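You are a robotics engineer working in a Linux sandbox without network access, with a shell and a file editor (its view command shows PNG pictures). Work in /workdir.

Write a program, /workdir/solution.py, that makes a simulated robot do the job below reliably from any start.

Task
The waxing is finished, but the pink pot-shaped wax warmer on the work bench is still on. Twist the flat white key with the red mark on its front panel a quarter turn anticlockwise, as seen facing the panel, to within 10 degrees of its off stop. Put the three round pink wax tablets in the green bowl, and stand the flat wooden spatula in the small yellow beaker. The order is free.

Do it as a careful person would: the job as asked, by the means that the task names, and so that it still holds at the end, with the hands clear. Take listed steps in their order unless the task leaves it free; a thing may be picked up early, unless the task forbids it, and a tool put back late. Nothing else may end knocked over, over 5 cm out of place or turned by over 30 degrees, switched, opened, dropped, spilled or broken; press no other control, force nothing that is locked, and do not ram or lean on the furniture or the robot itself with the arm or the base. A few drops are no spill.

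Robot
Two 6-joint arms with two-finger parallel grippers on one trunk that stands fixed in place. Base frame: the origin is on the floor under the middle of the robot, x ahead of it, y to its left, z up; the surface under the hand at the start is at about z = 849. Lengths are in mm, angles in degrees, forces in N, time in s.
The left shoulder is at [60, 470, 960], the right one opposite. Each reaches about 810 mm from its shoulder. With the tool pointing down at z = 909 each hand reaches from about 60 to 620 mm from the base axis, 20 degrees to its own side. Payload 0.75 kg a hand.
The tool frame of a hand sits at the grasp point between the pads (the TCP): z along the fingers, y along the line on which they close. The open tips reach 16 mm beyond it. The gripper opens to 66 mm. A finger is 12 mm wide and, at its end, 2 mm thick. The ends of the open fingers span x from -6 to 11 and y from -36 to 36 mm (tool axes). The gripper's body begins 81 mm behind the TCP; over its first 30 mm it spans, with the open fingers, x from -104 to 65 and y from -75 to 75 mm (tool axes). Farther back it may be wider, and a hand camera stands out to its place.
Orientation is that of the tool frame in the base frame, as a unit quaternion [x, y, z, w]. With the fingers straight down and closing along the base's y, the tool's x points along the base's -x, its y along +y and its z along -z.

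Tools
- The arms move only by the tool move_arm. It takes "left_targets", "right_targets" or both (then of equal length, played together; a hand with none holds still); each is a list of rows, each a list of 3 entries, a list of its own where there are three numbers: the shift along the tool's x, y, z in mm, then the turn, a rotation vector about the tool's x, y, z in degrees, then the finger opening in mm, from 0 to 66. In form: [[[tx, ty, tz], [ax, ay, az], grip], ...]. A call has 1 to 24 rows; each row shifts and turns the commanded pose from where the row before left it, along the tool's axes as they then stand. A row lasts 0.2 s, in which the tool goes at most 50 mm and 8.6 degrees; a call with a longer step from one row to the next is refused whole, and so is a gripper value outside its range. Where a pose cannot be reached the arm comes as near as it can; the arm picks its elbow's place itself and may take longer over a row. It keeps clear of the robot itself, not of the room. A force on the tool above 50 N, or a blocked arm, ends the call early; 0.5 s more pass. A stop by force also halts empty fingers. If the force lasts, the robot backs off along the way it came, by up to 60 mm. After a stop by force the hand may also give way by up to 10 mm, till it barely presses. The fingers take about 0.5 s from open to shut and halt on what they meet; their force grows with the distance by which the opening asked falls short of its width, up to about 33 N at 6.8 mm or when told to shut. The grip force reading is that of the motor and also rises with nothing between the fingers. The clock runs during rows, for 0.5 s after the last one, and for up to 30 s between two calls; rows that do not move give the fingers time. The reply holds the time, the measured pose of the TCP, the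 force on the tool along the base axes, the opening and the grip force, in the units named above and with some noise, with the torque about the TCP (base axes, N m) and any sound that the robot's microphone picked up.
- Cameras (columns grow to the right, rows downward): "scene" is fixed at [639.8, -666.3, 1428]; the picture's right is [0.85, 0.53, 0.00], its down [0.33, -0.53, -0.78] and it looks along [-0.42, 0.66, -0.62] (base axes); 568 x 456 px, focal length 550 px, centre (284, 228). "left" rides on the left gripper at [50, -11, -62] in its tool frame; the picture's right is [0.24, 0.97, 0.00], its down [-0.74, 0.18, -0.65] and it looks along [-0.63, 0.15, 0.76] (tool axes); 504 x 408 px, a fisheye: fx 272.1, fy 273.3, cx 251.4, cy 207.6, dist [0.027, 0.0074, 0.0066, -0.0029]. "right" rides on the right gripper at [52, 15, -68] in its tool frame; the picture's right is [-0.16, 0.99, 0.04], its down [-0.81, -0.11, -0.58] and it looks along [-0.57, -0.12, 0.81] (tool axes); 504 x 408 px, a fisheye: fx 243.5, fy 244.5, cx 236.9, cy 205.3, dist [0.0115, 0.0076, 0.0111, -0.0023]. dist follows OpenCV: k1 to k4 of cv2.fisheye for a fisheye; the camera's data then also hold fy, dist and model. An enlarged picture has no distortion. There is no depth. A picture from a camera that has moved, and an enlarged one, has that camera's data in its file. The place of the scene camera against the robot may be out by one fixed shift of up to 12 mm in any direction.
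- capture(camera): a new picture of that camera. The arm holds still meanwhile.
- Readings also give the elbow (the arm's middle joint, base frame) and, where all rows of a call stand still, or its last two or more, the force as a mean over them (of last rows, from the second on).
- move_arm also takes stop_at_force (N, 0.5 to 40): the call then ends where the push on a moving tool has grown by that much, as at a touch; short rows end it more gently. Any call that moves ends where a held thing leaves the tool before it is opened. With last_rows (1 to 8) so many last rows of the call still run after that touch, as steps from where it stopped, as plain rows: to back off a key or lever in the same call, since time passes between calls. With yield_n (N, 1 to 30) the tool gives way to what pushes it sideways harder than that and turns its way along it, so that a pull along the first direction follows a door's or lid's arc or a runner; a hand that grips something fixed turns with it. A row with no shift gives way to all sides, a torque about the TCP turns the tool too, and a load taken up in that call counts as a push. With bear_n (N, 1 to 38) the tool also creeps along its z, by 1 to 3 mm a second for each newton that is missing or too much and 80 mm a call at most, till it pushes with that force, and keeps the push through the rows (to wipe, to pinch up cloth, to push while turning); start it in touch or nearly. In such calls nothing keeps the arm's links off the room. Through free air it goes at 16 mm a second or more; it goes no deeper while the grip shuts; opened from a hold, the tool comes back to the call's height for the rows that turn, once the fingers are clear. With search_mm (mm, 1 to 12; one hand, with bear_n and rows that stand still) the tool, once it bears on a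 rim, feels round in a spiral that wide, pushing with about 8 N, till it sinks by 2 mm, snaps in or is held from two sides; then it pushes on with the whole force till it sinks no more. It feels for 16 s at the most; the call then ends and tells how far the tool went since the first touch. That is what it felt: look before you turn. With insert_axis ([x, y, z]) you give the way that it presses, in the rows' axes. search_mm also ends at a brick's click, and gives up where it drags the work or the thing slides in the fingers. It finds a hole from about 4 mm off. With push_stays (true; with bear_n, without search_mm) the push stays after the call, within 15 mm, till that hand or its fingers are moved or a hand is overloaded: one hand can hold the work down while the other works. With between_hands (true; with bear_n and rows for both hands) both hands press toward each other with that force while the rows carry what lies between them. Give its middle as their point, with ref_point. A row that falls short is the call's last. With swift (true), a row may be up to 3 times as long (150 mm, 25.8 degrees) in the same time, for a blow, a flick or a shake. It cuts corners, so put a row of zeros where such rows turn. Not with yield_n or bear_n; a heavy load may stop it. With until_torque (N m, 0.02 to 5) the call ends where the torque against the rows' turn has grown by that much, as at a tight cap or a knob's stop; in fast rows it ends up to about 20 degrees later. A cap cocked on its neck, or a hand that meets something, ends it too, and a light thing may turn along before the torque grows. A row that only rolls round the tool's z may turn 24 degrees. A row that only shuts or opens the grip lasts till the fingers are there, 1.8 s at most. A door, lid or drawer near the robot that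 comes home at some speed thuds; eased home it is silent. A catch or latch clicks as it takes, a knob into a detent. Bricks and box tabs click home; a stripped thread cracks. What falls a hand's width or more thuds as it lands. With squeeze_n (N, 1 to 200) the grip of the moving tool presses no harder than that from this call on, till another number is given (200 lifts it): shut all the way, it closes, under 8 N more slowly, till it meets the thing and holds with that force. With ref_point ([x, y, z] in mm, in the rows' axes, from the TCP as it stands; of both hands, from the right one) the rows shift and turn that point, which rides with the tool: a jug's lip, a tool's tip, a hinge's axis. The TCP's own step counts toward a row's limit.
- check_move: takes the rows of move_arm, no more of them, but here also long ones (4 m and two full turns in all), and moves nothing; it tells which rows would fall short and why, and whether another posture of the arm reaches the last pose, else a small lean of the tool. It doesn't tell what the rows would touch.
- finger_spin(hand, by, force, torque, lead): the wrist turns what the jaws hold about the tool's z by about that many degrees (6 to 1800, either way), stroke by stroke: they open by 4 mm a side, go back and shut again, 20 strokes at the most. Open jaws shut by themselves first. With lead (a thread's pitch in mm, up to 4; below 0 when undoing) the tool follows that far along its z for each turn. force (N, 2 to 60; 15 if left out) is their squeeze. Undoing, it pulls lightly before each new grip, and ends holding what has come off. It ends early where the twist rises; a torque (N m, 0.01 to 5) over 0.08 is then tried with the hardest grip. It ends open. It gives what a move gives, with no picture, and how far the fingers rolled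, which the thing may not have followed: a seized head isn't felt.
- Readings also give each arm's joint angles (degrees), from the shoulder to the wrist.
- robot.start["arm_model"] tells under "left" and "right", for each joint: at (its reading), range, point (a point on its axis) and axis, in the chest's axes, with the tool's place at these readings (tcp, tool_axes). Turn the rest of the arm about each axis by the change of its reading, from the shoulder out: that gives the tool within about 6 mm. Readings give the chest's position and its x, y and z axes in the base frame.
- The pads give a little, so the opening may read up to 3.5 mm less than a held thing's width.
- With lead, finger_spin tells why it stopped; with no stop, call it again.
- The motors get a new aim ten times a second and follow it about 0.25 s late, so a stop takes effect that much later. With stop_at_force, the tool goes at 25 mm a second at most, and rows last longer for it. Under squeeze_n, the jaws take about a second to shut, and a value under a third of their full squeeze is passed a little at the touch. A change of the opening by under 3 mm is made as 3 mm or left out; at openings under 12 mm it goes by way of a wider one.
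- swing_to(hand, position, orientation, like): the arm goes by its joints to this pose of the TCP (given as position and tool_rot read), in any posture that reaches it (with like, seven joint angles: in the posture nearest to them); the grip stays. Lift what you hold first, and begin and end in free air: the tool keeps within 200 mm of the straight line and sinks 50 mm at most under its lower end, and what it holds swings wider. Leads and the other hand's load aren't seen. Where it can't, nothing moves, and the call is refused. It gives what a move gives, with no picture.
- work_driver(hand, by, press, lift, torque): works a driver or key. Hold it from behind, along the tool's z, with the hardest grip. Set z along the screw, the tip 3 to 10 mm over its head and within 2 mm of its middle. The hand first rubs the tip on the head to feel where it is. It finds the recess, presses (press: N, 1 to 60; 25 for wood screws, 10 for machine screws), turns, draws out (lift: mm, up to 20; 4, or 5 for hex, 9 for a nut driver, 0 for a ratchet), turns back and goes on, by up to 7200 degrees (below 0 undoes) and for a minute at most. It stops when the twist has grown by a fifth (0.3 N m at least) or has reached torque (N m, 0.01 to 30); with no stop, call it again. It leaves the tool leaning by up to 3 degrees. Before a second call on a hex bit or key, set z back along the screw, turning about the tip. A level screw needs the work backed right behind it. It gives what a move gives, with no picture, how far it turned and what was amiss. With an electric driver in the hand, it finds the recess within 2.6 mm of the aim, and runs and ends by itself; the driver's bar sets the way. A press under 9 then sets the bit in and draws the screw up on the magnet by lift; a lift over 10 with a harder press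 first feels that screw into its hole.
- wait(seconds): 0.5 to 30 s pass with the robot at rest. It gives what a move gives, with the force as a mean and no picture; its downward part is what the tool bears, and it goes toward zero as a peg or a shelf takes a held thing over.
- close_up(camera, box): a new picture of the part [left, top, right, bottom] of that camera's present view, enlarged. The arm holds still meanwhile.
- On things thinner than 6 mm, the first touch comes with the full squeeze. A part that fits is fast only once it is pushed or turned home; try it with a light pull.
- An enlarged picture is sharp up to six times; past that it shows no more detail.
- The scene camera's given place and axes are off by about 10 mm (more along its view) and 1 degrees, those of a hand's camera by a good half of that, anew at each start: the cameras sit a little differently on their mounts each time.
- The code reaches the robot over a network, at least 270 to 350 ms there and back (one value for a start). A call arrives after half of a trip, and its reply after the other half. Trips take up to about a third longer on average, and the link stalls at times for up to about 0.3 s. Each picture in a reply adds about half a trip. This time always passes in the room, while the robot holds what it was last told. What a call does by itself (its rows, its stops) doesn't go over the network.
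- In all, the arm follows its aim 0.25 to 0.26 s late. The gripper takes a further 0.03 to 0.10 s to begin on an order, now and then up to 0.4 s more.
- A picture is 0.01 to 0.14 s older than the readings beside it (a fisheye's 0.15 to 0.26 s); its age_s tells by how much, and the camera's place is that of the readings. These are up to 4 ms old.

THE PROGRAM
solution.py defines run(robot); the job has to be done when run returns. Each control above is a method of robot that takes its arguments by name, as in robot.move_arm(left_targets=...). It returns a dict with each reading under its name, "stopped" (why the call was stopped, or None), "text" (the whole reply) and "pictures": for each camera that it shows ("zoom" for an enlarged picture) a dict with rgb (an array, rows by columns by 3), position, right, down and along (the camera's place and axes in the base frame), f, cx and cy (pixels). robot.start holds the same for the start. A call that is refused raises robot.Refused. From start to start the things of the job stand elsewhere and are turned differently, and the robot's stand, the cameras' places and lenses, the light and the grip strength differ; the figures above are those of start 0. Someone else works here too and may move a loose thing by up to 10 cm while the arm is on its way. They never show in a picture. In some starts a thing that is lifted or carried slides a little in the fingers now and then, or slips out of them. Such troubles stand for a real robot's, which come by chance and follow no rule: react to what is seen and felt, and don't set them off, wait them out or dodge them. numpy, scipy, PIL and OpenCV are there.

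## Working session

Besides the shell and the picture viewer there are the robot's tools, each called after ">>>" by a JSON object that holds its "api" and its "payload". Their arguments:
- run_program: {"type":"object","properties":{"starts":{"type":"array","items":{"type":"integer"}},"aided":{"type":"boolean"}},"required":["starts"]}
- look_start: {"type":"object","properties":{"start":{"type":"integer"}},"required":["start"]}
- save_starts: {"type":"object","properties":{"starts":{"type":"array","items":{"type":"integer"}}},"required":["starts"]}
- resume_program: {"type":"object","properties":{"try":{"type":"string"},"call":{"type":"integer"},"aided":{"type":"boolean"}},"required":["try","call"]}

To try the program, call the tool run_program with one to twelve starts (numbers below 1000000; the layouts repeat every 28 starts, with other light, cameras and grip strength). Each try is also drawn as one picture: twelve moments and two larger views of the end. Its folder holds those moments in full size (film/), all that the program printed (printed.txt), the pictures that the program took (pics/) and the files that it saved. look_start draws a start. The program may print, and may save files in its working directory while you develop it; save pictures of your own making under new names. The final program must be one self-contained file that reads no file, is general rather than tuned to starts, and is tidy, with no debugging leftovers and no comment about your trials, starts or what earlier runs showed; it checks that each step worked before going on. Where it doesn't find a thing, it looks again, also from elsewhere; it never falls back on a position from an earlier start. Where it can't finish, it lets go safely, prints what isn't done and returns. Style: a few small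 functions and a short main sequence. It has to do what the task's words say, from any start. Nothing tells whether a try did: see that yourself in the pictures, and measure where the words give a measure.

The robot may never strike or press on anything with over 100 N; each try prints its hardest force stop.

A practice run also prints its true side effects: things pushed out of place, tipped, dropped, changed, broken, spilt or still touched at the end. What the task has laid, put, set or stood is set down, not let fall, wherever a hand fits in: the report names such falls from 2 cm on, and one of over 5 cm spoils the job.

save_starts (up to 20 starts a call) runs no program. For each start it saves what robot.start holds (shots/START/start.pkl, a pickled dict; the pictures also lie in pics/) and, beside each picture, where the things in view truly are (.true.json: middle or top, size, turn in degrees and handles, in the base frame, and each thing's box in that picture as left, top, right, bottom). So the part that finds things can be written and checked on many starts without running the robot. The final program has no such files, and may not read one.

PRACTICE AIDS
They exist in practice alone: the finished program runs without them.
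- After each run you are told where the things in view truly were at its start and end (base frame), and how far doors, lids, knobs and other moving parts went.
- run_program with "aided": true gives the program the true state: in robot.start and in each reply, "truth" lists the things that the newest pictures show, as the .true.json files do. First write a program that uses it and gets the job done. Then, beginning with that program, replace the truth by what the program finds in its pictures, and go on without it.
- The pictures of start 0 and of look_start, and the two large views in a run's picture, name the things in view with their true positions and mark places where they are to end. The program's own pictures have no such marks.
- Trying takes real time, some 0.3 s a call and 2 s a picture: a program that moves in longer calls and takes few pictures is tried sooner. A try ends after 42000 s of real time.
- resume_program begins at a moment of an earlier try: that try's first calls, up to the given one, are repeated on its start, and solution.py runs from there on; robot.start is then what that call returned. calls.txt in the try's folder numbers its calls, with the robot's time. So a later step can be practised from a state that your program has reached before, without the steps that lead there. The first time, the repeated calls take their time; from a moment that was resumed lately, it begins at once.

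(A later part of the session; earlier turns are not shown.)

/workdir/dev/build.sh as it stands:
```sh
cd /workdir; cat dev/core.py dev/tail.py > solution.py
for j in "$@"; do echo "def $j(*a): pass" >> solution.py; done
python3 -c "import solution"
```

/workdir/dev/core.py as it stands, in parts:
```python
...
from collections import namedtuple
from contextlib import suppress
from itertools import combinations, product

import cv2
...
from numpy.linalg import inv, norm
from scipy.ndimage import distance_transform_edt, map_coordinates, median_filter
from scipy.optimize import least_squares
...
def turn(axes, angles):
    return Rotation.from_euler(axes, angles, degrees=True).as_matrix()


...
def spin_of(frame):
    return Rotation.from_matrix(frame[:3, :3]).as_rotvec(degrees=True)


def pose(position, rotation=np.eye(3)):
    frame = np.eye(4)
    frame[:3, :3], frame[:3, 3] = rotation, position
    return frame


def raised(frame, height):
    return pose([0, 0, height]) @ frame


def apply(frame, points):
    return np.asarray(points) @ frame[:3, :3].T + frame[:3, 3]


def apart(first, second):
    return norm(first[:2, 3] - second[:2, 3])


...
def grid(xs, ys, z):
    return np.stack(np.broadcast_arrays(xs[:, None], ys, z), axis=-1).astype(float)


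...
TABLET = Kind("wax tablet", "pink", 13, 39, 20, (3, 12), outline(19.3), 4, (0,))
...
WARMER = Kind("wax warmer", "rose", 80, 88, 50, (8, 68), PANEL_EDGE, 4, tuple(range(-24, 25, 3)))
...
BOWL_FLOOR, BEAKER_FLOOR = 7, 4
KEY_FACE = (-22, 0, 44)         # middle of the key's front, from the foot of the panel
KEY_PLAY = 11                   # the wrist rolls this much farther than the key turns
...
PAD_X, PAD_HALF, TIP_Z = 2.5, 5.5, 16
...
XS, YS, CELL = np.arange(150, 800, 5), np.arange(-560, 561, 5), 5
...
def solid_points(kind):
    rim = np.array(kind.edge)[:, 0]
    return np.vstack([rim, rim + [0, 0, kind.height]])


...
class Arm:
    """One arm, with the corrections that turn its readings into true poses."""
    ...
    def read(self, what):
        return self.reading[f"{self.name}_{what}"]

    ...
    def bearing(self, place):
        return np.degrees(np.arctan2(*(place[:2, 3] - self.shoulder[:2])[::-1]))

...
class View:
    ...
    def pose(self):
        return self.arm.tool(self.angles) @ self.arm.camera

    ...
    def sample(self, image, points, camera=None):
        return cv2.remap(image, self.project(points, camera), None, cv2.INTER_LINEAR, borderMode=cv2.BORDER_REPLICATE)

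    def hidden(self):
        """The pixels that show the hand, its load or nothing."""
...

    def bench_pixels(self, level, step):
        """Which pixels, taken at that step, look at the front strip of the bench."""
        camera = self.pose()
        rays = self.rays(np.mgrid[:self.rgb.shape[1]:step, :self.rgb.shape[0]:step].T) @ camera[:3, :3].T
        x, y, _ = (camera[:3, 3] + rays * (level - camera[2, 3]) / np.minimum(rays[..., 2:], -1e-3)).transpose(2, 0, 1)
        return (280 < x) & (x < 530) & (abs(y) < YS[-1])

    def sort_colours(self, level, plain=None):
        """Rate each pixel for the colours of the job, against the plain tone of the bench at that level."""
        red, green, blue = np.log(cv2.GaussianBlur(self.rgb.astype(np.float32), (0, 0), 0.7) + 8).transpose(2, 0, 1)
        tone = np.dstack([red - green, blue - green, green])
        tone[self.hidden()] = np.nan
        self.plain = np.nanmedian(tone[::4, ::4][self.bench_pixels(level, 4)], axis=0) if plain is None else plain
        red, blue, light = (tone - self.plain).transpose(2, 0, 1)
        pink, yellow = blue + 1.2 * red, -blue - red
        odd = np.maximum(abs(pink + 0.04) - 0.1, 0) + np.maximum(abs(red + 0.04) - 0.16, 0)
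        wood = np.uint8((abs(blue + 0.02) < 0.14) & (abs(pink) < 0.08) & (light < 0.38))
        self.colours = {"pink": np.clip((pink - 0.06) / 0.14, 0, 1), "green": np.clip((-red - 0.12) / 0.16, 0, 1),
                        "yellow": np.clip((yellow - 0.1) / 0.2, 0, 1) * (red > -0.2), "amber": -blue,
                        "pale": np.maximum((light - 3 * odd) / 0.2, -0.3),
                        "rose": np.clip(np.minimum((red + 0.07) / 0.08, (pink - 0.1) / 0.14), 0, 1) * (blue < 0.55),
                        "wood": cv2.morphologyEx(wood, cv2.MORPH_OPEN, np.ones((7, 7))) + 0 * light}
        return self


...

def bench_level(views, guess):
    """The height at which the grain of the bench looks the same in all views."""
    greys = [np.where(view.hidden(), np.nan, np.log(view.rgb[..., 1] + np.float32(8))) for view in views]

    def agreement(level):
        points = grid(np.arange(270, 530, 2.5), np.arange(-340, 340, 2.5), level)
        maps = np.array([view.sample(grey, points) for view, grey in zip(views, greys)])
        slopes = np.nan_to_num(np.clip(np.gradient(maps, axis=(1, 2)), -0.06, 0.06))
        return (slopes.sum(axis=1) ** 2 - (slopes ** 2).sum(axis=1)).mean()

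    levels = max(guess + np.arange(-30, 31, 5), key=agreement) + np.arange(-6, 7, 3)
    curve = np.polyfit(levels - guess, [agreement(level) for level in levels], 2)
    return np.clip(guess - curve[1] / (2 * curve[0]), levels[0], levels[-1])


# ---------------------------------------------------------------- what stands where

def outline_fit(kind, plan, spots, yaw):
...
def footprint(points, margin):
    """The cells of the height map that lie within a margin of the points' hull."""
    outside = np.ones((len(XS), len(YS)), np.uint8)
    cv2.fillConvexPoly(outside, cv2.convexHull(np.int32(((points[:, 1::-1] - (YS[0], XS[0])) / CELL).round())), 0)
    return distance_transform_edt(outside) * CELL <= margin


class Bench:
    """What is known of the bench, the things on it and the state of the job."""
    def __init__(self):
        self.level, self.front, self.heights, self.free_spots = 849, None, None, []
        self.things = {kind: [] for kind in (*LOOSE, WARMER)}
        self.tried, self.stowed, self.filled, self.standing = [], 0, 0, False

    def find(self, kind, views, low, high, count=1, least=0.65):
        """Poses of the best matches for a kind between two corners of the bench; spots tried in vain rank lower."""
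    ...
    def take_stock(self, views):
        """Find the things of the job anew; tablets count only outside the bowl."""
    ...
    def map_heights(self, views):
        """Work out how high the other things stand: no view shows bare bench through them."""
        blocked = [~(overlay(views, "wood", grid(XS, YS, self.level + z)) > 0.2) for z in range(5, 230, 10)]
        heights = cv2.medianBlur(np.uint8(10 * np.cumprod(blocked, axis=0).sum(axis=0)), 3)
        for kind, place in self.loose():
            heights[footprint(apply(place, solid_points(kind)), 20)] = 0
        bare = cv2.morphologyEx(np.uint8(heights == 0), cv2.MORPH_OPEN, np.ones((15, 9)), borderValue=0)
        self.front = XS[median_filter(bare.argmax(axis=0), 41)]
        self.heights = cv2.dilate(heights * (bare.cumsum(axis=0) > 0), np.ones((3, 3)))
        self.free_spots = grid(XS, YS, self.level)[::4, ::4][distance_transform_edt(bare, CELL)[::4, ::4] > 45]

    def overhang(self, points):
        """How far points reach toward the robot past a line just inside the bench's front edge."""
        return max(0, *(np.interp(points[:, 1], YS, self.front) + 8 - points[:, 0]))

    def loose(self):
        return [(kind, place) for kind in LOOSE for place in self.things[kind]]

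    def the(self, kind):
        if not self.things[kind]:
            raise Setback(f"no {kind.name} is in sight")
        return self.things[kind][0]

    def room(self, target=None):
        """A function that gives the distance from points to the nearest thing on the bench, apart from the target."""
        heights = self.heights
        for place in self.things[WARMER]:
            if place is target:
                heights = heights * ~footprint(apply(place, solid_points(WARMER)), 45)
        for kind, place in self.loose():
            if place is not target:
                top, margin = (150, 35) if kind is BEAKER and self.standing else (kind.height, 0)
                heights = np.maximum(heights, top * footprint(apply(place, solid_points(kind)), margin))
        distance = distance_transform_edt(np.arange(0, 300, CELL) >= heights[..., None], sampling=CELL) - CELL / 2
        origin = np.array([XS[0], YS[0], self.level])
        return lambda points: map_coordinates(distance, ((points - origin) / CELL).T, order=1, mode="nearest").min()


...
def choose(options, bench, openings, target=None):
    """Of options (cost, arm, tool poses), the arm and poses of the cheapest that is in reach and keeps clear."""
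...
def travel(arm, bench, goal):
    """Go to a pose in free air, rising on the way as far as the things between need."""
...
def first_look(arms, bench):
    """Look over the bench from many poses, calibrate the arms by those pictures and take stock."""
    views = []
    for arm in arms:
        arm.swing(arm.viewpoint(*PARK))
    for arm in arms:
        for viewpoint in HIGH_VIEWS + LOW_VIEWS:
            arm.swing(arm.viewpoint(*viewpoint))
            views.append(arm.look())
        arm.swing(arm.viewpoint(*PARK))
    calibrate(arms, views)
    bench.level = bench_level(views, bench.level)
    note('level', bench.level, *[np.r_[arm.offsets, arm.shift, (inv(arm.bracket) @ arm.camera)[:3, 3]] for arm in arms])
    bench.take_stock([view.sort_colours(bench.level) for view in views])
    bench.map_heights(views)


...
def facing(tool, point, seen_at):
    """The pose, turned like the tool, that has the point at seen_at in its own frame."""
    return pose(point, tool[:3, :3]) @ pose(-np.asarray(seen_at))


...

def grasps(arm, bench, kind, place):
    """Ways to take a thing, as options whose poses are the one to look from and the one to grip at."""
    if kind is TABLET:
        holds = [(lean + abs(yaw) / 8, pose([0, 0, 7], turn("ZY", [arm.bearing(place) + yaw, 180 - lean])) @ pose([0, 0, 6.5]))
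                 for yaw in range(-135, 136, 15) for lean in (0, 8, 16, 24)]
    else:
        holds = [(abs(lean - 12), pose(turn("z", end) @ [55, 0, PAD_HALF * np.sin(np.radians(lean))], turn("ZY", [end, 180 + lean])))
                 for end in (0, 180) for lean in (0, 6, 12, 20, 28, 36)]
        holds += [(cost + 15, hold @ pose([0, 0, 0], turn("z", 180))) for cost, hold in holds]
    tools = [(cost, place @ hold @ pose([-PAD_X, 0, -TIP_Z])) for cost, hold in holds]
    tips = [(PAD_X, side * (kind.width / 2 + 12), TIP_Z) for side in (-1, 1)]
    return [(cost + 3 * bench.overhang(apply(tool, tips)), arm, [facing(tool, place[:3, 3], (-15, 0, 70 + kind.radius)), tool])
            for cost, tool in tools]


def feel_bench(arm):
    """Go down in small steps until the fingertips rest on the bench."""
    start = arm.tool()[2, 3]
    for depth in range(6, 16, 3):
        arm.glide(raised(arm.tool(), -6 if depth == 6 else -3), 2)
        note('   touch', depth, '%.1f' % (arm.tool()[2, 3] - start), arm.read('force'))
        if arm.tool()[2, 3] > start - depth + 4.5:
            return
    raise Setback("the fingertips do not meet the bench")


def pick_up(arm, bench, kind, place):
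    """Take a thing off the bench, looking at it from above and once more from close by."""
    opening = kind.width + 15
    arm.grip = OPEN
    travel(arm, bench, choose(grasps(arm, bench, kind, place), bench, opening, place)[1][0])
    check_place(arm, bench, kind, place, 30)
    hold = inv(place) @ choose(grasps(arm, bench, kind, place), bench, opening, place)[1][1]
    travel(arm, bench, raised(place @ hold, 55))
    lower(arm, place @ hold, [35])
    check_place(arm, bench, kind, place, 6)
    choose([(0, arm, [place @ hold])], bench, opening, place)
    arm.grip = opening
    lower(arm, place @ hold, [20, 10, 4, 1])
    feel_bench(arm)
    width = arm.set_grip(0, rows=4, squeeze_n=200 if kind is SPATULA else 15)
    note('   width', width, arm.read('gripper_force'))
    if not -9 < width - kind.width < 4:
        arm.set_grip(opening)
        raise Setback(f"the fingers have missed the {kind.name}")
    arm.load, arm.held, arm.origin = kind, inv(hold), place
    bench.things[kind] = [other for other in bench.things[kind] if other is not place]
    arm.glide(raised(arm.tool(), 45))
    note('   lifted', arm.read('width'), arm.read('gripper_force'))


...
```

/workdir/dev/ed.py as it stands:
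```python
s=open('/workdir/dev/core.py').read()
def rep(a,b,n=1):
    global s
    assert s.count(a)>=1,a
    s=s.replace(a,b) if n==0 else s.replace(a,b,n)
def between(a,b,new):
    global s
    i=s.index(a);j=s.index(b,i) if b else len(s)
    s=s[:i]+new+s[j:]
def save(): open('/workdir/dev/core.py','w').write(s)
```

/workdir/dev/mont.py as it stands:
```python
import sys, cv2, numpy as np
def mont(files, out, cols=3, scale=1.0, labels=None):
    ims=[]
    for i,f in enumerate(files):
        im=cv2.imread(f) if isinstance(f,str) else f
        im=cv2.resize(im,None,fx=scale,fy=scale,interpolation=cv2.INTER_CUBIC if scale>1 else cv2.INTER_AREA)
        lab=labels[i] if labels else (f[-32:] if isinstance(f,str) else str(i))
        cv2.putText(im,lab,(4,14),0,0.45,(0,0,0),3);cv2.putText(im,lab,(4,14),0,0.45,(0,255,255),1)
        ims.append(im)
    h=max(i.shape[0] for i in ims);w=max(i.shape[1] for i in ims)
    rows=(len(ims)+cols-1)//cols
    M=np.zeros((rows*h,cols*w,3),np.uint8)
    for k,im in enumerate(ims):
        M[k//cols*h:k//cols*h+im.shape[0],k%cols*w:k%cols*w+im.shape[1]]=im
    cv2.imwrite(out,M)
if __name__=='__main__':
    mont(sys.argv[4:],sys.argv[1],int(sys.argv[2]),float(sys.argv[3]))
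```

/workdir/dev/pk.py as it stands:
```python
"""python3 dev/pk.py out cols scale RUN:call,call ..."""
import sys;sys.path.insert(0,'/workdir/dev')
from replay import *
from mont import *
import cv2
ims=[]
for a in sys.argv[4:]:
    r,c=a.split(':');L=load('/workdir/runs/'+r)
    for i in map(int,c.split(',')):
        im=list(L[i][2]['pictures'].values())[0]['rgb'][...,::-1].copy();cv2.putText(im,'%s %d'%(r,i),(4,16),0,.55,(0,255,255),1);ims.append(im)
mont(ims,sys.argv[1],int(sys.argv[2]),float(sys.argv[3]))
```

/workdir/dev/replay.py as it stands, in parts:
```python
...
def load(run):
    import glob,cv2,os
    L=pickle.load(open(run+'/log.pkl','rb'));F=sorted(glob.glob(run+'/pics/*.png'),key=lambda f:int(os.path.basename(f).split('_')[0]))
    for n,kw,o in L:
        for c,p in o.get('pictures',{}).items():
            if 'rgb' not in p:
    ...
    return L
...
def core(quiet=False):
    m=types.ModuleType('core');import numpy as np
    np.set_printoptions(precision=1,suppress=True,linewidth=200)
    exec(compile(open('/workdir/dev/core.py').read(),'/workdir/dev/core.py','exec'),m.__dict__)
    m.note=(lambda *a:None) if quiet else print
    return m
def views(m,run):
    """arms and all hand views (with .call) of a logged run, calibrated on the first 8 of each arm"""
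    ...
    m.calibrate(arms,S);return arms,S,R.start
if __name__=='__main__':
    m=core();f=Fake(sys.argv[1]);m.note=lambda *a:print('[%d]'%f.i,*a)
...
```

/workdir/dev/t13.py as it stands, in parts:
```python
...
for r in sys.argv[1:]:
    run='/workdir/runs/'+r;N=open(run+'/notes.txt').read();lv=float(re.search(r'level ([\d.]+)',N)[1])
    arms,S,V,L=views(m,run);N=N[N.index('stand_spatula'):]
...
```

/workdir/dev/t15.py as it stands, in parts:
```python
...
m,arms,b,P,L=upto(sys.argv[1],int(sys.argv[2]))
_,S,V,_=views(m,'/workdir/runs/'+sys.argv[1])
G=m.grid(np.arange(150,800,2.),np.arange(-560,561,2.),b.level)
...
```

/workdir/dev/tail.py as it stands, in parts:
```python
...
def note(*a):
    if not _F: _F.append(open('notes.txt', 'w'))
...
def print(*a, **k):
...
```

View /workdir/view/k.png

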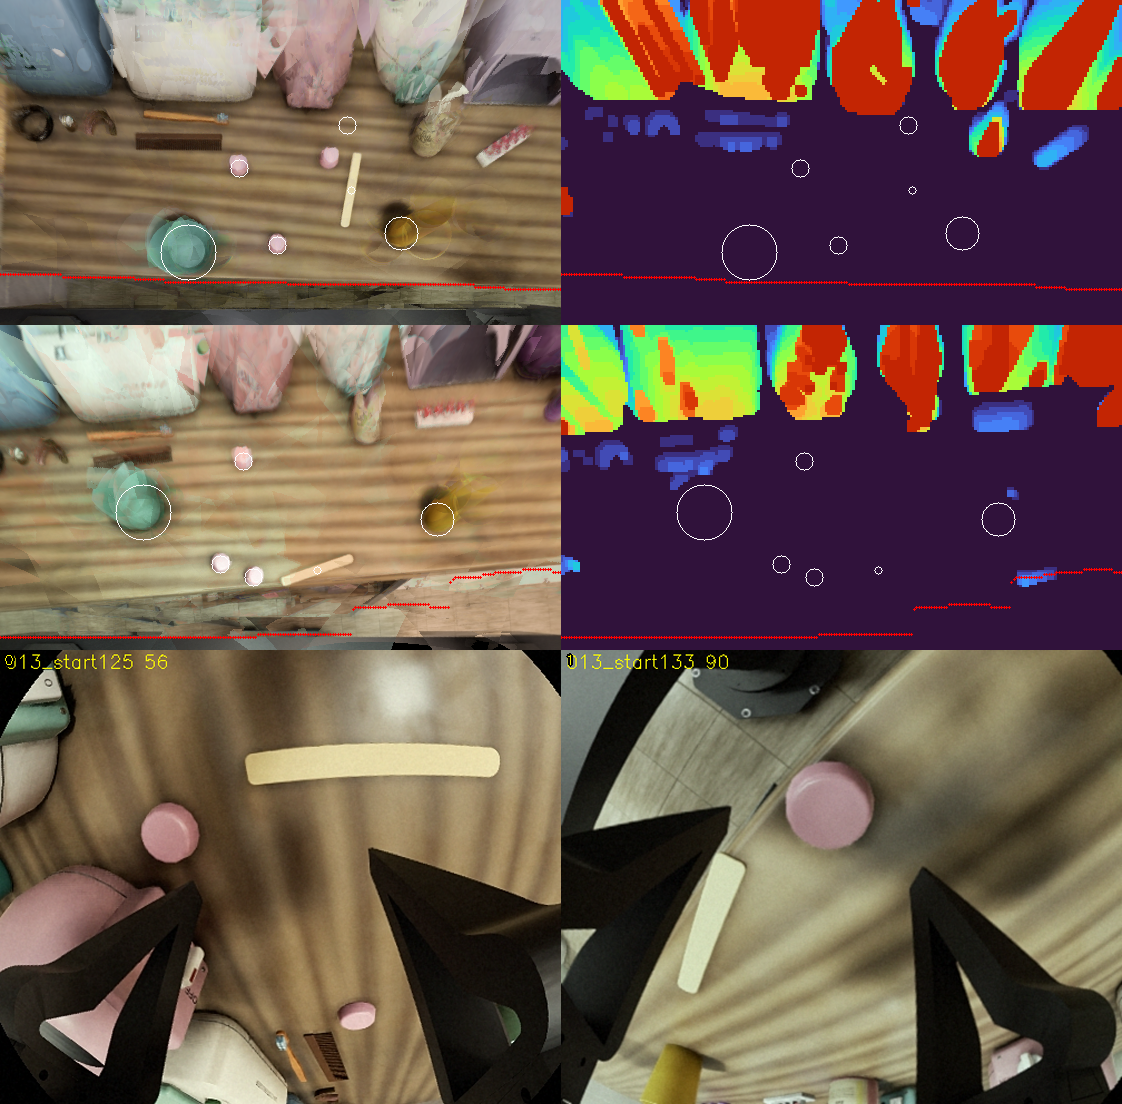

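```bash
cd /workdir; cat > dev/t16.py <<'E'
# cache calibrations of logged runs
import sys,os,re,glob;sys.path.insert(0,'/workdir/dev')
from replay import *
import numpy as np
def cached(m,r):
    run='/workdir/runs/'+r;f=run+'/cal.pkl'
    if os.path.exists(f):
        C=pickle.load(open(f,'rb'));old=m.calibrate
        def cal(arms,S):
            for a,c in zip(arms,C): a.offsets,a.shift,a.camera=c
        m.calibrate=cal;arms,S,V,L=views(m,run);m.calibrate=old
    else:
        arms,S,V,L=views(m,run);pickle.dump([(a.offsets,a.shift,a.camera) for a in arms],open(f,'wb'))
    return arms,S,V,L,float(re.search(r'level ([\d.]+)',open(run+'/notes.txt').read())[1])
if __name__=='__main__':
    m=core(True)
    for r in sys.argv[1:]:
        arms,S,V,L,lv=cached(m,r);b=m.Bench();b.level=lv
        W=b.find(m.WARMER,[v.sort_colours(lv) for v in S],(350,-380),(730,380),least=0.3)[0]
        greys=[np.where(v.hidden(),np.nan,np.log(v.rgb[...,1]+np.float32(8))) for v in S]
        xs=np.arange(130,380,2.5);out=[]
        for yaw in range(-9,10):
            P=m.grid(xs,np.arange(-340,340,2.5),lv)@m.turn('z',yaw).T
            maps=np.array([v.sample(g,P) for v,g in zip(S,greys)])
            sl=np.nan_to_num(np.clip(np.gradient(maps,axis=(1,2)),-.06,.06))
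            a=(sl.sum(axis=1)**2-(sl**2).sum(axis=1)).mean(axis=(0,2))
            out.append(np.correlate(np.sqrt(abs(a)),np.repeat([-1,1],14)))
        out=np.array(out);k,i=np.unravel_index(out.argmax(),out.shape);x=xs[i+14];yaw=k-9
        print(r,'edge %.0f yaw %d score %.2f | warmer yaw %.1f dist %.0f'%(x,yaw,out.max(),m.spin_of(W)[2],(m.turn('z',-yaw)@W[:3,3])[0]-x),flush=True)
E
python3 dev/t16.py $(cd runs; ls -d 012_* 013_start13[5-6]) > /tmp/a.txt & python3 dev/t16.py $(cd runs; ls -d 013_start12* 013_start13[0-4]) > /tmp/b.txt; wait; cat /tmp/a.txt /tmp/b.txt; python3 - <<'E'
import json,glob
seen={}
for f in glob.glob('/workdir/shots/*/pics/*.true.json'):
    T=json.load(open(f))['things']
    for t in T:
        if 'size' in t and t['name'] in('wax warmer','face steamer','uv steriliser','bath salt jar','nail lamp','steamer mask'): seen.setdefault(t['name'],[]).append((t['size'],t['foot_top_z']))
for k,v in seen.items(): print(k,v[:2])
E
```

```text
012_start115 edge 265 yaw -6 score 1.38 | warmer yaw -4.8 dist 337
012_start116 edge 298 yaw 1 score 0.92 | warmer yaw -0.9 dist 254
012_start118 edge 268 yaw -2 score 1.27 | warmer yaw 0.4 dist 271
012_start119 edge 248 yaw -4 score 1.18 | warmer yaw -2.6 dist 338
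012_start120 edge 250 yaw -3 score 1.49 | warmer yaw -1.6 dist 333
012_start121 edge 298 yaw 6 score 0.94 | warmer yaw 3.2 dist 256
012_start123 edge 308 yaw 4 score 1.25 | warmer yaw 3.4 dist 273
012_start124 edge 268 yaw 5 score 1.22 | warmer yaw 5.9 dist 335
013_start135 edge 252 yaw -2 score 1.47 | warmer yaw -3.3 dist 336
013_start136 edge 292 yaw -1 score 1.23 | warmer yaw -2.1 dist 272
013_start125 edge 232 yaw 0 score 1.23 | warmer yaw -0.7 dist 338
013_start126 edge 295 yaw 1 score 1.06 | warmer yaw 0.7 dist 276
013_start127 edge 268 yaw -2 score 0.94 | warmer yaw -3.6 dist 269
013_start128 edge 280 yaw 6 score 1.37 | warmer yaw 5.2 dist 334
013_start129 edge 222 yaw 0 score 1.21 | warmer yaw 1.0 dist 337
013_start130 edge 252 yaw -6 score 1.36 | warmer yaw -6.0 dist 339
013_start131 edge 288 yaw -7 score 1.36 | warmer yaw -0.5 dist 274
013_start132 edge 262 yaw -2 score 1.97 | warmer yaw -4.7 dist 336
013_start133 edge 272 yaw 4 score 1.18 | warmer yaw 5.1 dist 341
013_start134 edge 222 yaw -1 score 0.89 | warmer yaw -0.8 dist 335
bath salt jar [([62.0, 62.0, 73.0], [850.0, 923.0]), ([62.0, 62.0, 73.0], [850.0, 923.0])]
steamer mask [([156.0, 148.0, 86.0], [970.0, 1056.0]), ([156.0, 148.0, 86.0], [970.0, 1056.0])]
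uv steriliser [([250.0, 170.0, 85.0], [850.0, 935.0]), ([250.0, 170.0, 85.0], [850.0, 935.0])]
face steamer [([123.0, 139.0, 120.0], [848.0, 968.0]), ([123.0, 139.0, 120.0], [848.0, 968.0])]
wax warmer [([162.0, 174.0, 105.0], [847.0, 952.0]), ([162.0, 174.0, 105.0], [847.0, 952.0])]
```

```bash
cd /workdir; python3 - <<'E'
s=open('dev/t16.py').read()
s=s.replace('''            out.append(np.correlate(np.sqrt(abs(a)),np.repeat([-1,1],14)))''','''            a/=((np.isfinite(maps).sum(axis=0)-1)*(sl**2).sum(axis=1)).mean(axis=(0,2))+1e-4
            out.append(np.correlate(a,np.repeat([-1,1],20)))''').replace('xs[i+14]','xs[i+20]').replace('np.arange(130,380','np.arange(120,400')
open('dev/t16.py','w').write(s)
E
python3 dev/t16.py $(cd runs; ls -d 012_* 013_start13[5-6] 011_*) > /tmp/a.txt & python3 dev/t16.py $(cd runs; ls -d 013_start12* 013_start13[0-4] 010_*) > /tmp/b.txt; wait; cat /tmp/a.txt /tmp/b.txt
```

```text
011_start1 edge 298 yaw 6 score 12.55 | warmer yaw 3.3 dist 330
011_start10 edge 310 yaw -7 score 12.07 | warmer yaw -9.4 dist 333
011_start2 edge 298 yaw 7 score 9.27 | warmer yaw 5.3 dist 340
011_start20 edge 265 yaw -2 score 12.53 | warmer yaw -2.4 dist 333
011_start27 edge 282 yaw -4 score 12.51 | warmer yaw -4.6 dist 334
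012_start115 edge 275 yaw -3 score 8.52 | warmer yaw -4.8 dist 327
012_start116 edge 218 yaw -1 score 13.62 | warmer yaw -0.9 dist 333
012_start118 edge 205 yaw 1 score 13.02 | warmer yaw 0.4 dist 335
012_start119 edge 245 yaw -2 score 7.89 | warmer yaw -2.6 dist 341
012_start120 edge 252 yaw -2 score 13.27 | warmer yaw -1.6 dist 331
012_start121 edge 222 yaw 4 score 13.10 | warmer yaw 3.2 dist 331
012_start123 edge 252 yaw 7 score 13.39 | warmer yaw 3.4 dist 325
012_start124 edge 272 yaw 8 score 10.44 | warmer yaw 5.9 dist 326
013_start135 edge 258 yaw -2 score 12.45 | warmer yaw -3.3 dist 331
013_start136 edge 230 yaw 1 score 13.26 | warmer yaw -2.1 dist 335
010_start1 edge 298 yaw 6 score 12.55 | warmer yaw 3.3 dist 330
010_start10 edge 310 yaw -7 score 12.07 | warmer yaw -9.4 dist 333
010_start13 edge 238 yaw -1 score 8.63 | warmer yaw -0.8 dist 334
010_start26 edge 295 yaw -5 score 13.75 | warmer yaw -4.7 dist 330
013_start125 edge 238 yaw -1 score 8.99 | warmer yaw -0.7 dist 334
013_start126 edge 235 yaw 3 score 13.28 | warmer yaw 0.7 dist 337
013_start127 edge 208 yaw 2 score 10.60 | warmer yaw -3.6 dist 327
013_start128 edge 285 yaw 8 score 11.86 | warmer yaw 5.2 dist 327
013_start129 edge 225 yaw 1 score 12.34 | warmer yaw 1.0 dist 334
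013_start130 edge 252 yaw -6 score 12.78 | warmer yaw -6.0 dist 339
013_start131 edge 275 yaw -8 score 8.81 | warmer yaw -0.5 dist 285
013_start132 edge 265 yaw -3 score 13.90 | warmer yaw -4.7 dist 332
013_start133 edge 282 yaw 6 score 10.92 | warmer yaw 5.1 dist 331
013_start134 edge 222 yaw -1 score 11.16 | warmer yaw -0.8 dist 335
```

```bash
cd /workdir/dev; cp core.py core_v4.py; cat > e9.py <<'E'
from ed import *
rep(", map_coordinates, median_filter",", map_coordinates")
rep("from contextlib import suppress\n","from contextlib import suppress\nfrom functools import cached_property\n")
rep('''    def bench_pixels(self''','''    @cached_property
    def grey(self):
        return np.where(self.hidden(), np.nan, np.log(self.rgb[..., 1] + np.float32(8)))

    def bench_pixels(self''')
between("def bench_level(","    levels = max(guess",'''def grain_agreement(views, points):
    """For each row of points: how much of the grain there is the same in all views, and how much they show."""
    maps = np.array([view.sample(view.grey, points) for view in views])
    slopes = np.nan_to_num(np.clip(np.gradient(maps, axis=(1, 2)), -0.06, 0.06))
    shown, others = (slopes ** 2).sum(axis=1), np.isfinite(maps).sum(axis=0) - 1
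    return (slopes.sum(axis=1) ** 2 - shown).mean(axis=(0, 2)), (others * shown).mean(axis=(0, 2)) + 1e-4


def bench_level(views, guess):
    """The height at which the grain of the bench looks the same in all views."""
    def agreement(level):
        return grain_agreement(views, grid(np.arange(270, 530, 2.5), np.arange(-340, 340, 2.5), level))[0].mean()

''')
rep('''# ---------------------------------------------------------------- what stands where
''','''def bench_edge(views, level):
    """A pose on the bench's front edge, its x pointing inward: from there on the views agree about the grain."""
    xs, yaws, step = np.arange(120, 400, 2.5), np.arange(-10, 11), np.repeat([-1, 1], 20)
    points = grid(xs, np.arange(-340, 340, 2.5), level)
    rises = np.array([np.correlate(np.divide(*grain_agreement(views, points @ turn("z", yaw).T)), step) for yaw in yaws])
    yaw, row = np.unravel_index(rises.argmax(), rises.shape)
    return pose([0, 0, level], turn("z", yaws[yaw])) @ pose([xs[row + len(step) // 2 - 1], 0, 0])


# ---------------------------------------------------------------- what stands where
''')
rep("self.level, self.front, self.heights, self.free_spots = 849, None, None, []","self.level, self.edge, self.heights, self.free_spots = 849, None, None, []")
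between("        bare = cv2.morphologyEx(np.uint8(heights == 0)","    def loose(self)",'''        for place in self.things[WARMER]:
            heights[footprint(apply(place, [POT_TOP]), POT_TOP[0] + 35) & (heights > POT_TOP[2])] = POT_TOP[2]
        on_bench = self.inset(grid(XS, YS, self.level)) > 0
        self.heights = cv2.dilate(heights, np.ones((3, 3))) * (self.inset(grid(XS, YS, self.level)) > 25)
        self.free_spots = grid(XS, YS, self.level)[::4, ::4][distance_transform_edt(on_bench & (heights == 0), CELL)[::4, ::4] > 45]

    def inset(self, points):
        """How far points lie inside the bench's front edge."""
        return apply(inv(self.edge), points)[..., 0]

''')
rep("cost + 3 * bench.overhang(apply(tool, tips))","cost + 2 * max(0, 12 - bench.inset(apply(tool, tips)).min())")
rep('''    note('level', bench.level,''','''    bench.edge = bench_edge(views, bench.level)
    note('level', bench.level,''')
rep('''KEY_FACE = ''','''POT_TOP = (80, 0, 108)          # middle of the warmer's top, from the foot of the panel
KEY_FACE = ''')
save()
E
python3 e9.py && bash build.sh; cd ..; cat > dev/t17.py <<'E'
# feasibility of grasps for displaced things, on real height maps
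import sys;sys.path.insert(0,'/workdir/dev')
from t16 import *
import cv2,time
m=core(True);rng=np.random.default_rng(0)
def world(r):
    f='/workdir/runs/%s/world.pkl'%r
    if not os.path.exists(f) or os.environ.get('NEW'):
        arms,S,V,L,lv=cached(m,r);b=m.Bench();b.level=lv;b.edge=m.bench_edge(S,lv);b.take_stock([v.sort_colours(lv) for v in S]);b.map_heights(S)
        pickle.dump((L[0][2],{k:v for k,v in vars(b).items() if k in('level','edge','heights','free_spots')},{k.name:v for k,v in b.things.items()}),open(f,'wb'))
    st,d,T=pickle.load(open(f,'rb'));b=m.Bench();vars(b).update(d);b.things={k:T[k.name] for k in b.things}
    arms=[m.Arm(types.SimpleNamespace(start=st),n) for n in('left','right')]
    for a,c in zip(arms,pickle.load(open('/workdir/runs/%s/cal.pkl'%r,'rb'))): a.offsets,a.shift,a.camera=c
    return arms,b
def displaced(b,k,p,n):
    p0=p.copy();room=b.room(p)
    for _ in range(n):
        a=rng.uniform(0,7);p[:]=p0;p[:2,3]+=rng.uniform(50,100)*np.array([np.cos(a),np.sin(a)]);S=m.apply(p,m.solid_points(k))
        if room(S)>=5 and b.inset(S).min()>0: yield p
    p[:]=p0
if __name__=='__main__':
  tot=bad=0
  for r in sys.argv[1:]:
    arms,b=world(r);o=[]
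    for k,p in b.loose():
        if k in(m.TABLET,m.SPATULA) and (b.inset(p[:3,3])>140 or k is m.SPATULA):
            for q in displaced(b,k,p,12):
                ok=False
                for a in (arms if k is m.TABLET else arms[::-1]):
                    try: m.choose(m.grasps(a,b,k,q),b,k.width+15,q);ok=True;break
                    except m.OutOfReach: pass
                tot+=1;bad+=not ok
                if not ok:o.append('%s%s room %.0f'%(k.name[-7:],m.apply(np.linalg.inv(b.the(m.WARMER)),q[:3,3])[:2].round(),b.room(q)(m.apply(q,m.solid_points(k)))))
    print(r,*o,flush=True)
  print(bad,tot)
E
R1=$(cd runs; ls -d 012_* 013_start13[5-6] 011_*); R2=$(cd runs; ls -d 013_start12* 013_start13[0-4] 010_start26); echo $R1 > /tmp/R1; echo $R2 > /tmp/R2
time (python3 dev/t17.py $R1 > /tmp/a.txt & python3 dev/t17.py $R2 > /tmp/b.txt; wait); cat /tmp/a.txt /tmp/b.txt
```

```text
011_start1
011_start10  tablet[ -73. -113.] room 64
011_start2  tablet[-14. 129.] room 11 spatula[ -32. -115.] room 10
011_start20
011_start27  tablet[-81. 141.] room 5  tablet[-32.   6.] room 8
012_start115
012_start116
012_start118
012_start119
012_start120
012_start121 spatula[ -97. -168.] room 25 spatula[ -84. -183.] room 7
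012_start123  tablet[-37.   6.] room 13
012_start124
013_start135  tablet[-28.   2.] room 7
013_start136
9 325
010_start26
013_start125
013_start126
013_start127
013_start128
013_start129
013_start130
013_start131
013_start132
013_start133  tablet[-29.   3.] room 5
013_start134
1 203
real	3m20.050s
user	5m23.346s
sys	0m13.023s
```

```bash
cd /workdir/dev; cat > e10.py <<'E'
from ed import *
between("def grasps(","def feel_bench(",'''def holds(arm, kind, place):
    """Costs and poses, in the frame of a thing, for the point between the fingertips that grip it."""
    if kind is TABLET:
        return [(lean + abs(yaw) / 8, pose([0, 0, 7], turn("ZY", [arm.bearing(place) + yaw, 180 - lean])) @ pose([0, 0, 6.5]))
                for yaw in range(-150, 151, 15) for lean in (0, 8, 16, 24, 32)]
    return [(abs(lean - 12) + flip / 12,
             pose(turn("z", end) @ [55, 0, PAD_HALF * np.sin(np.radians(lean))], turn("ZYZ", [end, 180 + lean, flip])))
            for end, flip, lean in product((0, 180), (0, 180), (0, 6, 12, 20, 28, 36))]


def grasps(arm, bench, kind, place):
    """Ways to take a thing, as options whose poses are the one to look from and the one to grip at."""
    tips = [(PAD_X, side * (kind.width / 2 + 12), TIP_Z) for side in (-1, 1)]
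    options = []
    for cost, hold in holds(arm, kind, place):
        tool = place @ hold @ pose([-PAD_X, 0, -TIP_Z])
        over_edge = max(0, 12 - bench.inset(apply(tool, tips)).min())
        repeats = sum(apart(tool, grip) < 25 and norm(spin_of(inv(tool) @ grip)) < 25 for grip in bench.grips)
        options.append((cost + 2 * over_edge + 12 * repeats, arm, [facing(tool, place[:3, 3], (-15, 0, 70 + kind.radius)), tool]))
    return options


''')
rep("self.tried, self.stowed, self.filled, self.standing = [], 0, 0, False","self.tried, self.grips = [], []\n        self.stowed, self.filled, self.standing = 0, 0, False")
rep('''    travel(arm, bench, raised(place @ hold, 55))
''','''    bench.grips.append(place @ hold)
    travel(arm, bench, raised(place @ hold, 55))
''')
save()
E
python3 e10.py && bash build.sh; cd ..; (python3 dev/t17.py 011_start10 011_start2 011_start27 012_start121 > /tmp/a.txt & python3 dev/t17.py 012_start123 013_start135 013_start125 013_start133 > /tmp/b.txt; wait); cat /tmp/a.txt /tmp/b.txt; for r in 129 133 135; do grep -B1 "not where" runs/013_start$r/notes.txt; done; grep -h -E "wall" runs/013*/notes.txt | tr '\n' ' '; echo; for r in runs/013*; do grep -h filling $r/notes.txt | awk '{printf "%s ", $3}'; echo -n "| "; done; echo; grep -h " key \[" runs/013*/notes.txt | sed 's/.*miss/miss/' | paste - -
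```

```text
011_start10
011_start2 spatula[ -31. -109.] room 14
011_start27
012_start121
1 83
012_start123
013_start135  tablet[ -67. -100.] room 20
013_start125 spatula[-134. -136.] room 21
013_start133
2 75
[119]    find wax tablet 0.01 [258.6  -0.9 844.4] 0.0
[119] PRINT Setback: the wax tablet is not where it was seen
[303]    find spatula 0.46 [303.7 -72.4 854.2] 90.1
[303] PRINT Setback: the spatula is not where it was seen
[55]    find wax tablet 0.08 [298.2  59.2 848.1] 0.0
[55] PRINT Setback: the wax tablet is not where it was seen
[368]    wall [ 3.7  6.   6.8 53.5] [211]    wall [-3.8 -3.5 -3.4 36.3] [250]    wall [-0.7 -0.6  0.5  5.7] [209]    wall [-11.8 -11.4 -10.3  22.7] [242]    wall [-13.1 -12.3  -7.8  -7.6] [209]    wall [-9.8 -8.9 -8.6 22.6] [208]    wall [-4.8 -4.3  3.6  4.7] [212]    wall [-6.2 -5.2 -4.7 58.9] [368]    wall [-6.  -5.7 -4.4  3. ] [210]    wall [-6.7 -6.4 -6.3 33.9] [238]    wall [-31.3 -30.7 -30.1  25. ] [210]    wall [-11.9 -11.4  -9.8  25.9] 
676 1163 | 735 1273 1759 | 640 1152 1633 | 708 1247 1804 | 675 1124 1702 | 682 1276 1752 | 695 1226 1700 | 646 1112 1707 | 707 1217 1829 | 635 1074 1583 | 722 1277 1838 | 681 1126 1646 | 
miss 0.2 angle 90.1 from guess [4.2 7.9 0.2]	miss 0.1 angle -1.7 from guess [ 9.3  2.7 -0.7]
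miss 0.1 angle 90.5 from guess [ 2.4 -4.2  1.5]	miss 0.1 angle -1.0 from guess [ 9.1  1.2 -1.1]
miss 0.0 angle 89.7 from guess [  5.7 -10.5   0.3]	miss 0.0 angle -0.6 from guess [ 6.3  3.2 -1.3]
miss 0.2 angle 90.1 from guess [ 7.  -0.6  0.2]	miss 0.2 angle -0.2 from guess [ 8.4  3.3 -1.4]
miss 0.1 angle 90.1 from guess [3.2 2.2 2.1]	miss 0.1 angle -2.1 from guess [11.   1.2 -1. ]
miss 0.0 angle 90.1 from guess [ 4.4  2.5 -0.1]	miss 0.0 angle -0.1 from guess [ 8.4  1.8 -1.4]
miss 0.1 angle 90.1 from guess [ 5.7 -0.5 -0.7]	miss 0.0 angle -1.1 from guess [ 8.3  2.  -1.1]
miss 0.1 angle 89.7 from guess [ 7.1 -8.7 -0.9]	miss 0.1 angle -2.1 from guess [ 9.4 -2.5 -1.2]
miss 0.1 angle 89.9 from guess [ 4.3 -1.4  1.9]	miss 0.1 angle -0.5 from guess [ 6.4  3.8 -1.2]
miss 0.0 angle 89.8 from guess [5.  0.  0.5]	miss 0.0 angle -0.9 from guess [ 8.2  4.7 -1. ]
miss 0.0 angle 90.2 from guess [ 7.7 -6.1 -0.5]	miss 0.1 angle -1.4 from guess [11.2  0.8 -0.8]
miss 0.2 angle 90.4 from guess [ 3.8 -7.   0.9]	miss 0.0 angle -0.4 from guess [ 6.2  3.5 -1. ]
```

```bash
cd /workdir; grep -E "spatula|width" runs/013_start133/notes.txt | cut -c1-120; python3 dev/pk.py view/k.png 3 0.8 013_start133:$(sed -n '/stand_spatula/,$p' runs/013_start133/notes.txt | grep "find spatula" | head -2 | sed 's/^\[\([0-9]*\)\].*/\1/' | paste -sd,) 012_start123:214
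```

```text
[52]    find spatula 1.00 [308.5 -73.7 854.2] 109.1
[66]    width 37.8 15.0
[97]    width 49.4 13.5
[125]    find spatula 1.00 [308.5 -74.1 854.2] 108.9
[138]    width 37.4 14.4
[169]    width 48.1 13.0
[197]    find spatula 1.00 [308.5 -74.1 854.2] 108.9
[211]    width 49.6 15.1
[239]    find spatula 1.00 [308.7 -74.2 854.2] 108.9
[253]    width 37.6 14.8
[285]    width 10.1 14.8
[295] stand_spatula
[299]    find spatula 0.94 [308.8 -73.9 854.2] 109.1
[303]    find spatula 0.46 [303.7 -72.4 854.2] 90.1
[303] PRINT Setback: the spatula is not where it was seen
[331]    find spatula 1.00 [362.1 -38.3 854.2] 112.8
[331] stand_spatula
[334]    find spatula 0.95 [362.5 -38.3 854.2] 112.9
[338]    find spatula 0.85 [359.2 -31.3 854.2] 114.1
[344]    width 17.0 24.5
```

View /workdir/view/k.png

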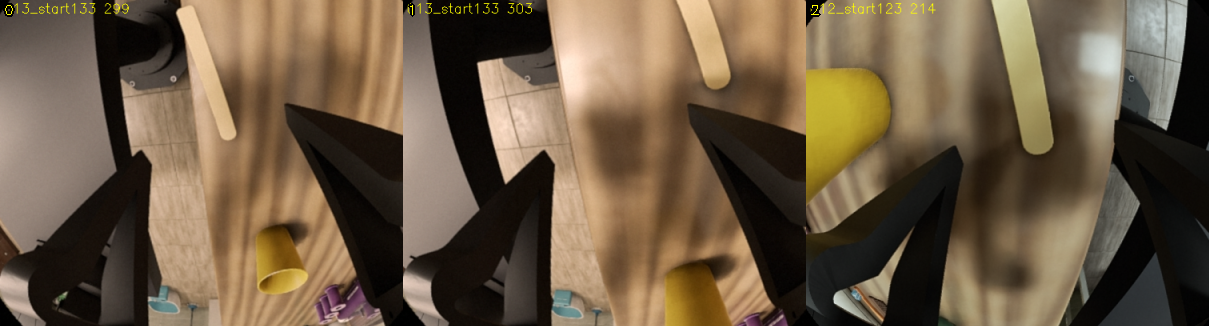

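```bash
cd /workdir; cat > dev/t18.py <<'E'
import sys;sys.path.insert(0,'/workdir/dev')
from t16 import *
import cv2
m=core(True);last=[]
m.note=lambda *a:last.append(a[2])
for r in sys.argv[1:]:
    N=open('/workdir/runs/%s/notes.txt'%r).read()
    if 'stand_spatula' not in N: continue
    F=re.findall(r'\[(\d+)\] +find spatula ([\d.]+) \[ *([-\d.]+) +([-\d.]+).*\] ([-\d.]+)',N[N.index('stand_spatula'):])
    if not F: continue
    arms,S,V,L,lv=cached(m,r);b=m.Bench();b.level=lv
    for f,g in zip(F,F[1:]):
        if 0<int(g[0])-int(f[0])<7 and ('[%s]    choose 0'%g[0] in N and '[%d]    lower [35]'%(int(g[0])-2) in N or float(g[1])<.65):
            p=m.pose([float(f[2]),float(f[3]),lv],m.turn('z',float(f[4])));o=[]
            for h,span in((f,30),(g,6)):
              v=[v for v in V if v.call==int(h[0])][0].sort_colours(lv)
              red,green,blue=np.log(cv2.GaussianBlur(v.rgb.astype(np.float32),(0,0),0.7)+8).transpose(2,0,1)
              tone=np.dstack([red-green,blue-green,green]);tone[v.hidden()]=np.nan
              red,blue,light=(tone-v.plain).transpose(2,0,1);pink=blue+1.2*red
              odd=np.maximum(abs(pink+0.04)-0.1,0)+np.maximum(abs(red+0.04)-0.16,0)
              for c in(v.colours['pale'],np.where(odd<.03,light/.25,np.maximum((light-3*odd)/.25,-.3)).astype(np.float32)):
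                v.colours['pale']=c;q=b.find(m.SPATULA,[v],p[:2,3]-span,p[:2,3]+span,least=0)[0]
                o.append('%s %5.1f %4.1f'%(last[-1],*m.apply(np.linalg.inv(p),q[:3,3])[:2]))
            print(r[-3:],' | '.join(o))
E
python3 dev/t18.py $(cat /tmp/R1) > /tmp/a.txt & python3 dev/t18.py $(cat /tmp/R2) > /tmp/b.txt; wait; cat /tmp/a.txt /tmp/b.txt
```

```text
115 1.00  -0.0  0.0 | 1.00  -0.1 -0.1 | 1.00  11.6  0.1 | 1.00  -2.0 -0.2
115 1.00   0.0  0.1 | 1.00  -0.0 -0.1 | 0.99  10.1  0.2 | 1.00  -1.4 -0.0
116 1.00  -0.0 -0.0 | 1.00  -0.1 -0.1 | 1.00   0.1  0.3 | 1.00   0.5  0.3
118 1.00  -0.0 -0.0 | 1.00  -0.0  0.0 | 1.00  -0.5  0.0 | 1.00  -0.5  0.1
118 1.00  -0.0 -0.0 | 1.00   0.0  0.1 | 1.00   0.1 -0.2 | 1.00   0.1 -0.2
119 1.00   0.1  0.0 | 1.00   0.0 -0.1 | 1.00   0.3 -1.2 | 1.00   0.3 -1.2
120 1.00  -0.0  0.0 | 1.00  -0.0 -0.1 | 0.98   0.3 -0.4 | 1.00   0.9 -0.8
121 0.90   0.0 -0.0 | 0.86  -0.0 -0.3 | 1.00  -0.0 -0.4 | 1.00  -0.0 -0.4
123 1.00   0.0  0.0 | 1.00  -0.0 -0.2 | 0.61  -1.4  0.3 | 1.00   0.9  0.3
123 1.00   0.0 -0.0 | 1.00   0.0 -0.2 | 0.94   8.1 -0.2 | 0.97  -1.2 -0.8
124 0.99   0.0  0.0 | 1.00  -0.0 -0.0 | 0.96  -0.5  0.7 | 1.00  -0.8  0.3
124 0.99  -0.0 -0.0 | 1.00  -0.1  0.0 | 0.96  -0.0  0.6 | 1.00  -0.3  0.5
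124 0.98   0.0  0.0 | 1.00   0.1  0.0 | 0.95   0.0  0.6 | 1.00  -0.4  0.5
124 0.98   0.1  0.0 | 1.00   0.0  0.0 | 0.96   0.0  0.6 | 1.00  -0.3  0.4
124 0.99  -0.0  0.0 | 1.00   0.1 -0.0 | 0.95  -0.5  0.6 | 1.00  -0.9  0.4
124 0.99   0.0 -0.0 | 1.00  -0.1 -0.1 | 0.98  -0.4  0.7 | 1.00  -0.9  0.5
124 0.99   0.1 -0.0 | 1.00   0.0 -0.1 | 0.94  -0.0  0.6 | 1.00  -0.3  0.4
124 1.00   0.0 -0.1 | 1.00   0.0 -0.1 | 0.95  -0.2  0.6 | 1.00  -0.4  0.3
135 1.00  -0.0 -0.0 | 1.00  -0.6 -0.2 | 1.00  -0.7 -0.2 | 1.00  -0.9 -0.2
136 1.00  -0.0  0.0 | 0.99  -0.1 -0.2 | 1.00  -0.1  0.4 | 1.00   0.1  0.4
t26 0.99   0.1 -0.0 | 0.98   0.2 -0.1 | 1.00   0.3 -0.7 | 1.00   0.4 -0.8
126 0.87   0.0  0.0 | 0.83  -0.0 -0.1 | 0.88   0.6 -0.5 | 0.97  -0.9 -0.5
127 1.00  -0.0 -0.0 | 1.00   0.4 -0.1 | 1.00   2.0 -1.2 | 1.00   1.9 -1.2
127 1.00   0.0 -0.0 | 1.00   0.3 -0.1 | 0.96   2.6  0.3 | 0.96   2.6  0.3
128 1.00   0.0 -0.0 | 1.00   0.4 -0.2 | 1.00   0.3  0.9 | 1.00   0.4  0.7
129 1.00  -0.0 -0.0 | 1.00  -0.1 -0.0 | 0.90  -0.8  1.0 | 1.00  -1.2  0.7
130 0.95   0.0  0.0 | 0.97   0.1 -0.0 | 1.00  -1.1  0.6 | 1.00  -0.2  0.7
131 1.00  -0.0 -0.0 | 1.00  -0.1 -0.1 | 1.00  -0.1  0.8 | 1.00   0.6  0.8
132 1.00  -0.0 -0.0 | 1.00  -0.0 -0.0 | 1.00  -1.0  0.7 | 1.00  -0.8  0.6
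133 0.94   0.0 -0.1 | 0.88  -0.3  0.0 | 0.46   2.9  4.3 | 0.56   1.0  7.1
133 0.95  -0.0  0.0 | 0.92  -0.2 -0.1 | 0.85   7.8  0.4 | 0.91  -0.9 -0.0
134 0.99   0.0 -0.0 | 0.97  -0.3 -0.1 | 0.96  -0.8 -0.5 | 0.95  -1.2 -0.5
```

```bash
cd /workdir/dev; cat > e11.py <<'E'
from ed import *
rep('"pale": np.maximum((light - 3 * odd) / 0.2, -0.3),','"pale": np.where(odd < 0.03, light, np.maximum(light - 3 * odd, -0.075)) / 0.25,')
save()
E
python3 e11.py; bash build.sh; cd ..; cat > dev/t19.py <<'E'
import sys;sys.path.insert(0,'/workdir/dev')
from t16 import *
m=core(True);last=[]
m.note=lambda *a:last.append(a[2])
for r in sys.argv[1:]:
    arms,S,V,L,lv=cached(m,r);b=m.Bench();b.level=lv
    for v in S:v.sort_colours(lv)
    o=[]
    for W in(S,S[:4]+S[8:12]):
        q=b.find(m.SPATULA,W,*m.BENCH_AREA,count=2,least=0);o+=[last[-2],last[-1],q[0][:2,3],q[1][:2,3],'|']
    print(r[-3:],*o,flush=True)
E
python3 dev/t19.py $(cat /tmp/R1) > /tmp/a.txt & python3 dev/t19.py $(cat /tmp/R2) > /tmp/b.txt; wait; cat /tmp/a.txt /tmp/b.txt
```

```text
rt1 1.00 0.80 [384. -13.] [593.4 324.5] | 1.00 0.76 [383.7 -13.2] [593.4 324.8] |
t10 1.00 0.81 [375.5   5.3] [ 240.4 -470. ] | 1.00 0.88 [375.3   5.5] [ 240. -471.] |
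rt2 1.00 0.80 [523.  -45.7] [282.2 313.1] | 1.00 0.82 [522.6 -46. ] [277.7 368.1] |
t20 1.00 0.80 [370.9 -82.5] [599.  294.4] | 1.00 0.80 [370.2 -82.4] [596.  256.2] |
t27 1.00 0.74 [ 355.6 -124.4] [322.2 382.5] | 1.00 0.74 [ 355.4 -124.6] [322.7 390.2] |
115 1.00 0.79 [ 400.2 -124.2] [612.9 228.4] | 1.00 0.79 [ 399.9 -124.4] [612.8 228.4] |
116 1.00 0.85 [ 262.9 -226.7] [537.4 286. ] | 1.00 0.86 [ 262.9 -226.7] [536.8 286.2] |
118 1.00 0.85 [ 311.5 -107.6] [526.3 301.7] | 1.00 0.83 [ 311.4 -107.6] [526.6 301.9] |
119 1.00 0.77 [ 343.  -270.4] [588.1 252.3] | 0.97 0.80 [ 343.1 -270.4] [588.1 253. ] |
120 1.00 0.77 [ 312.  -221.2] [280.2 359.9] | 1.00 0.81 [ 311.9 -221. ] [584.5 262.2] |
121 1.00 0.82 [436.9 -55.3] [519.7 305.8] | 1.00 0.82 [436.7 -55.4] [519.8 305.7] |
123 1.00 0.81 [ 330.1 -190.4] [543.6 246.5] | 1.00 0.85 [ 330.2 -190.9] [ 275.7 -440.5] |
124 1.00 0.77 [ 439.3 -290.3] [567.  256.2] | 1.00 0.79 [ 439.2 -290.8] [566.9 254.5] |
135 1.00 0.81 [ 279.3 -204.9] [591.3 263.1] | 0.99 0.81 [ 279.3 -204.9] [591.3 266.7] |
136 1.00 0.78 [ 350.7 -161.7] [554.9 306.9] | 1.00 0.80 [ 350.7 -162.1] [553.8 301.6] |
t26 1.00 0.76 [ 345.4 -158.4] [639.1 198.3] | 1.00 0.75 [ 345.4 -158.4] [638.2 198. ] |
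125 1.00 0.78 [ 418.3 -140.5] [562.8 199.5] | 1.00 0.78 [ 418.2 -140.8] [257.6 297.7] |
126 0.98 0.80 [317.8 -79.2] [538.7 309.6] | 0.99 0.79 [317.8 -79.3] [539.6 311.3] |
127 1.00 0.79 [ 260.4 -183.2] [524.3 284.6] | 1.00 0.78 [ 260.1 -183. ] [525.2 283.1] |
128 0.99 0.78 [ 423.  -174.6] [571.9 325.8] | 1.00 0.76 [ 422.9 -174.8] [571.7 325.4] |
129 1.00 0.84 [ 271.  -121.7] [542.6 232. ] | 1.00 0.84 [ 271.1 -121.7] [542.6 232.7] |
130 1.00 0.83 [327.6 -35.5] [ 182.5 -520.3] | 1.00 0.83 [327.4 -35.7] [ 179.8 -520.7] |
131 1.00 0.78 [ 263.6 -192.9] [553.9 311.9] | 1.00 0.79 [ 263.5 -192.9] [553.  300.9] |
132 1.00 0.79 [370.7 -82.1] [597.7 289.7] | 1.00 0.80 [370.2 -82.1] [597.7 290.9] |
133 1.00 0.74 [308.5 -73.8] [571.8 359. ] | 1.00 0.75 [308.2 -74. ] [574.9 307.8] |
134 1.00 0.92 [276.  -65.6] [545.4 269.8] | 1.00 0.92 [275.8 -65.9] [544.9 269.8] |
```

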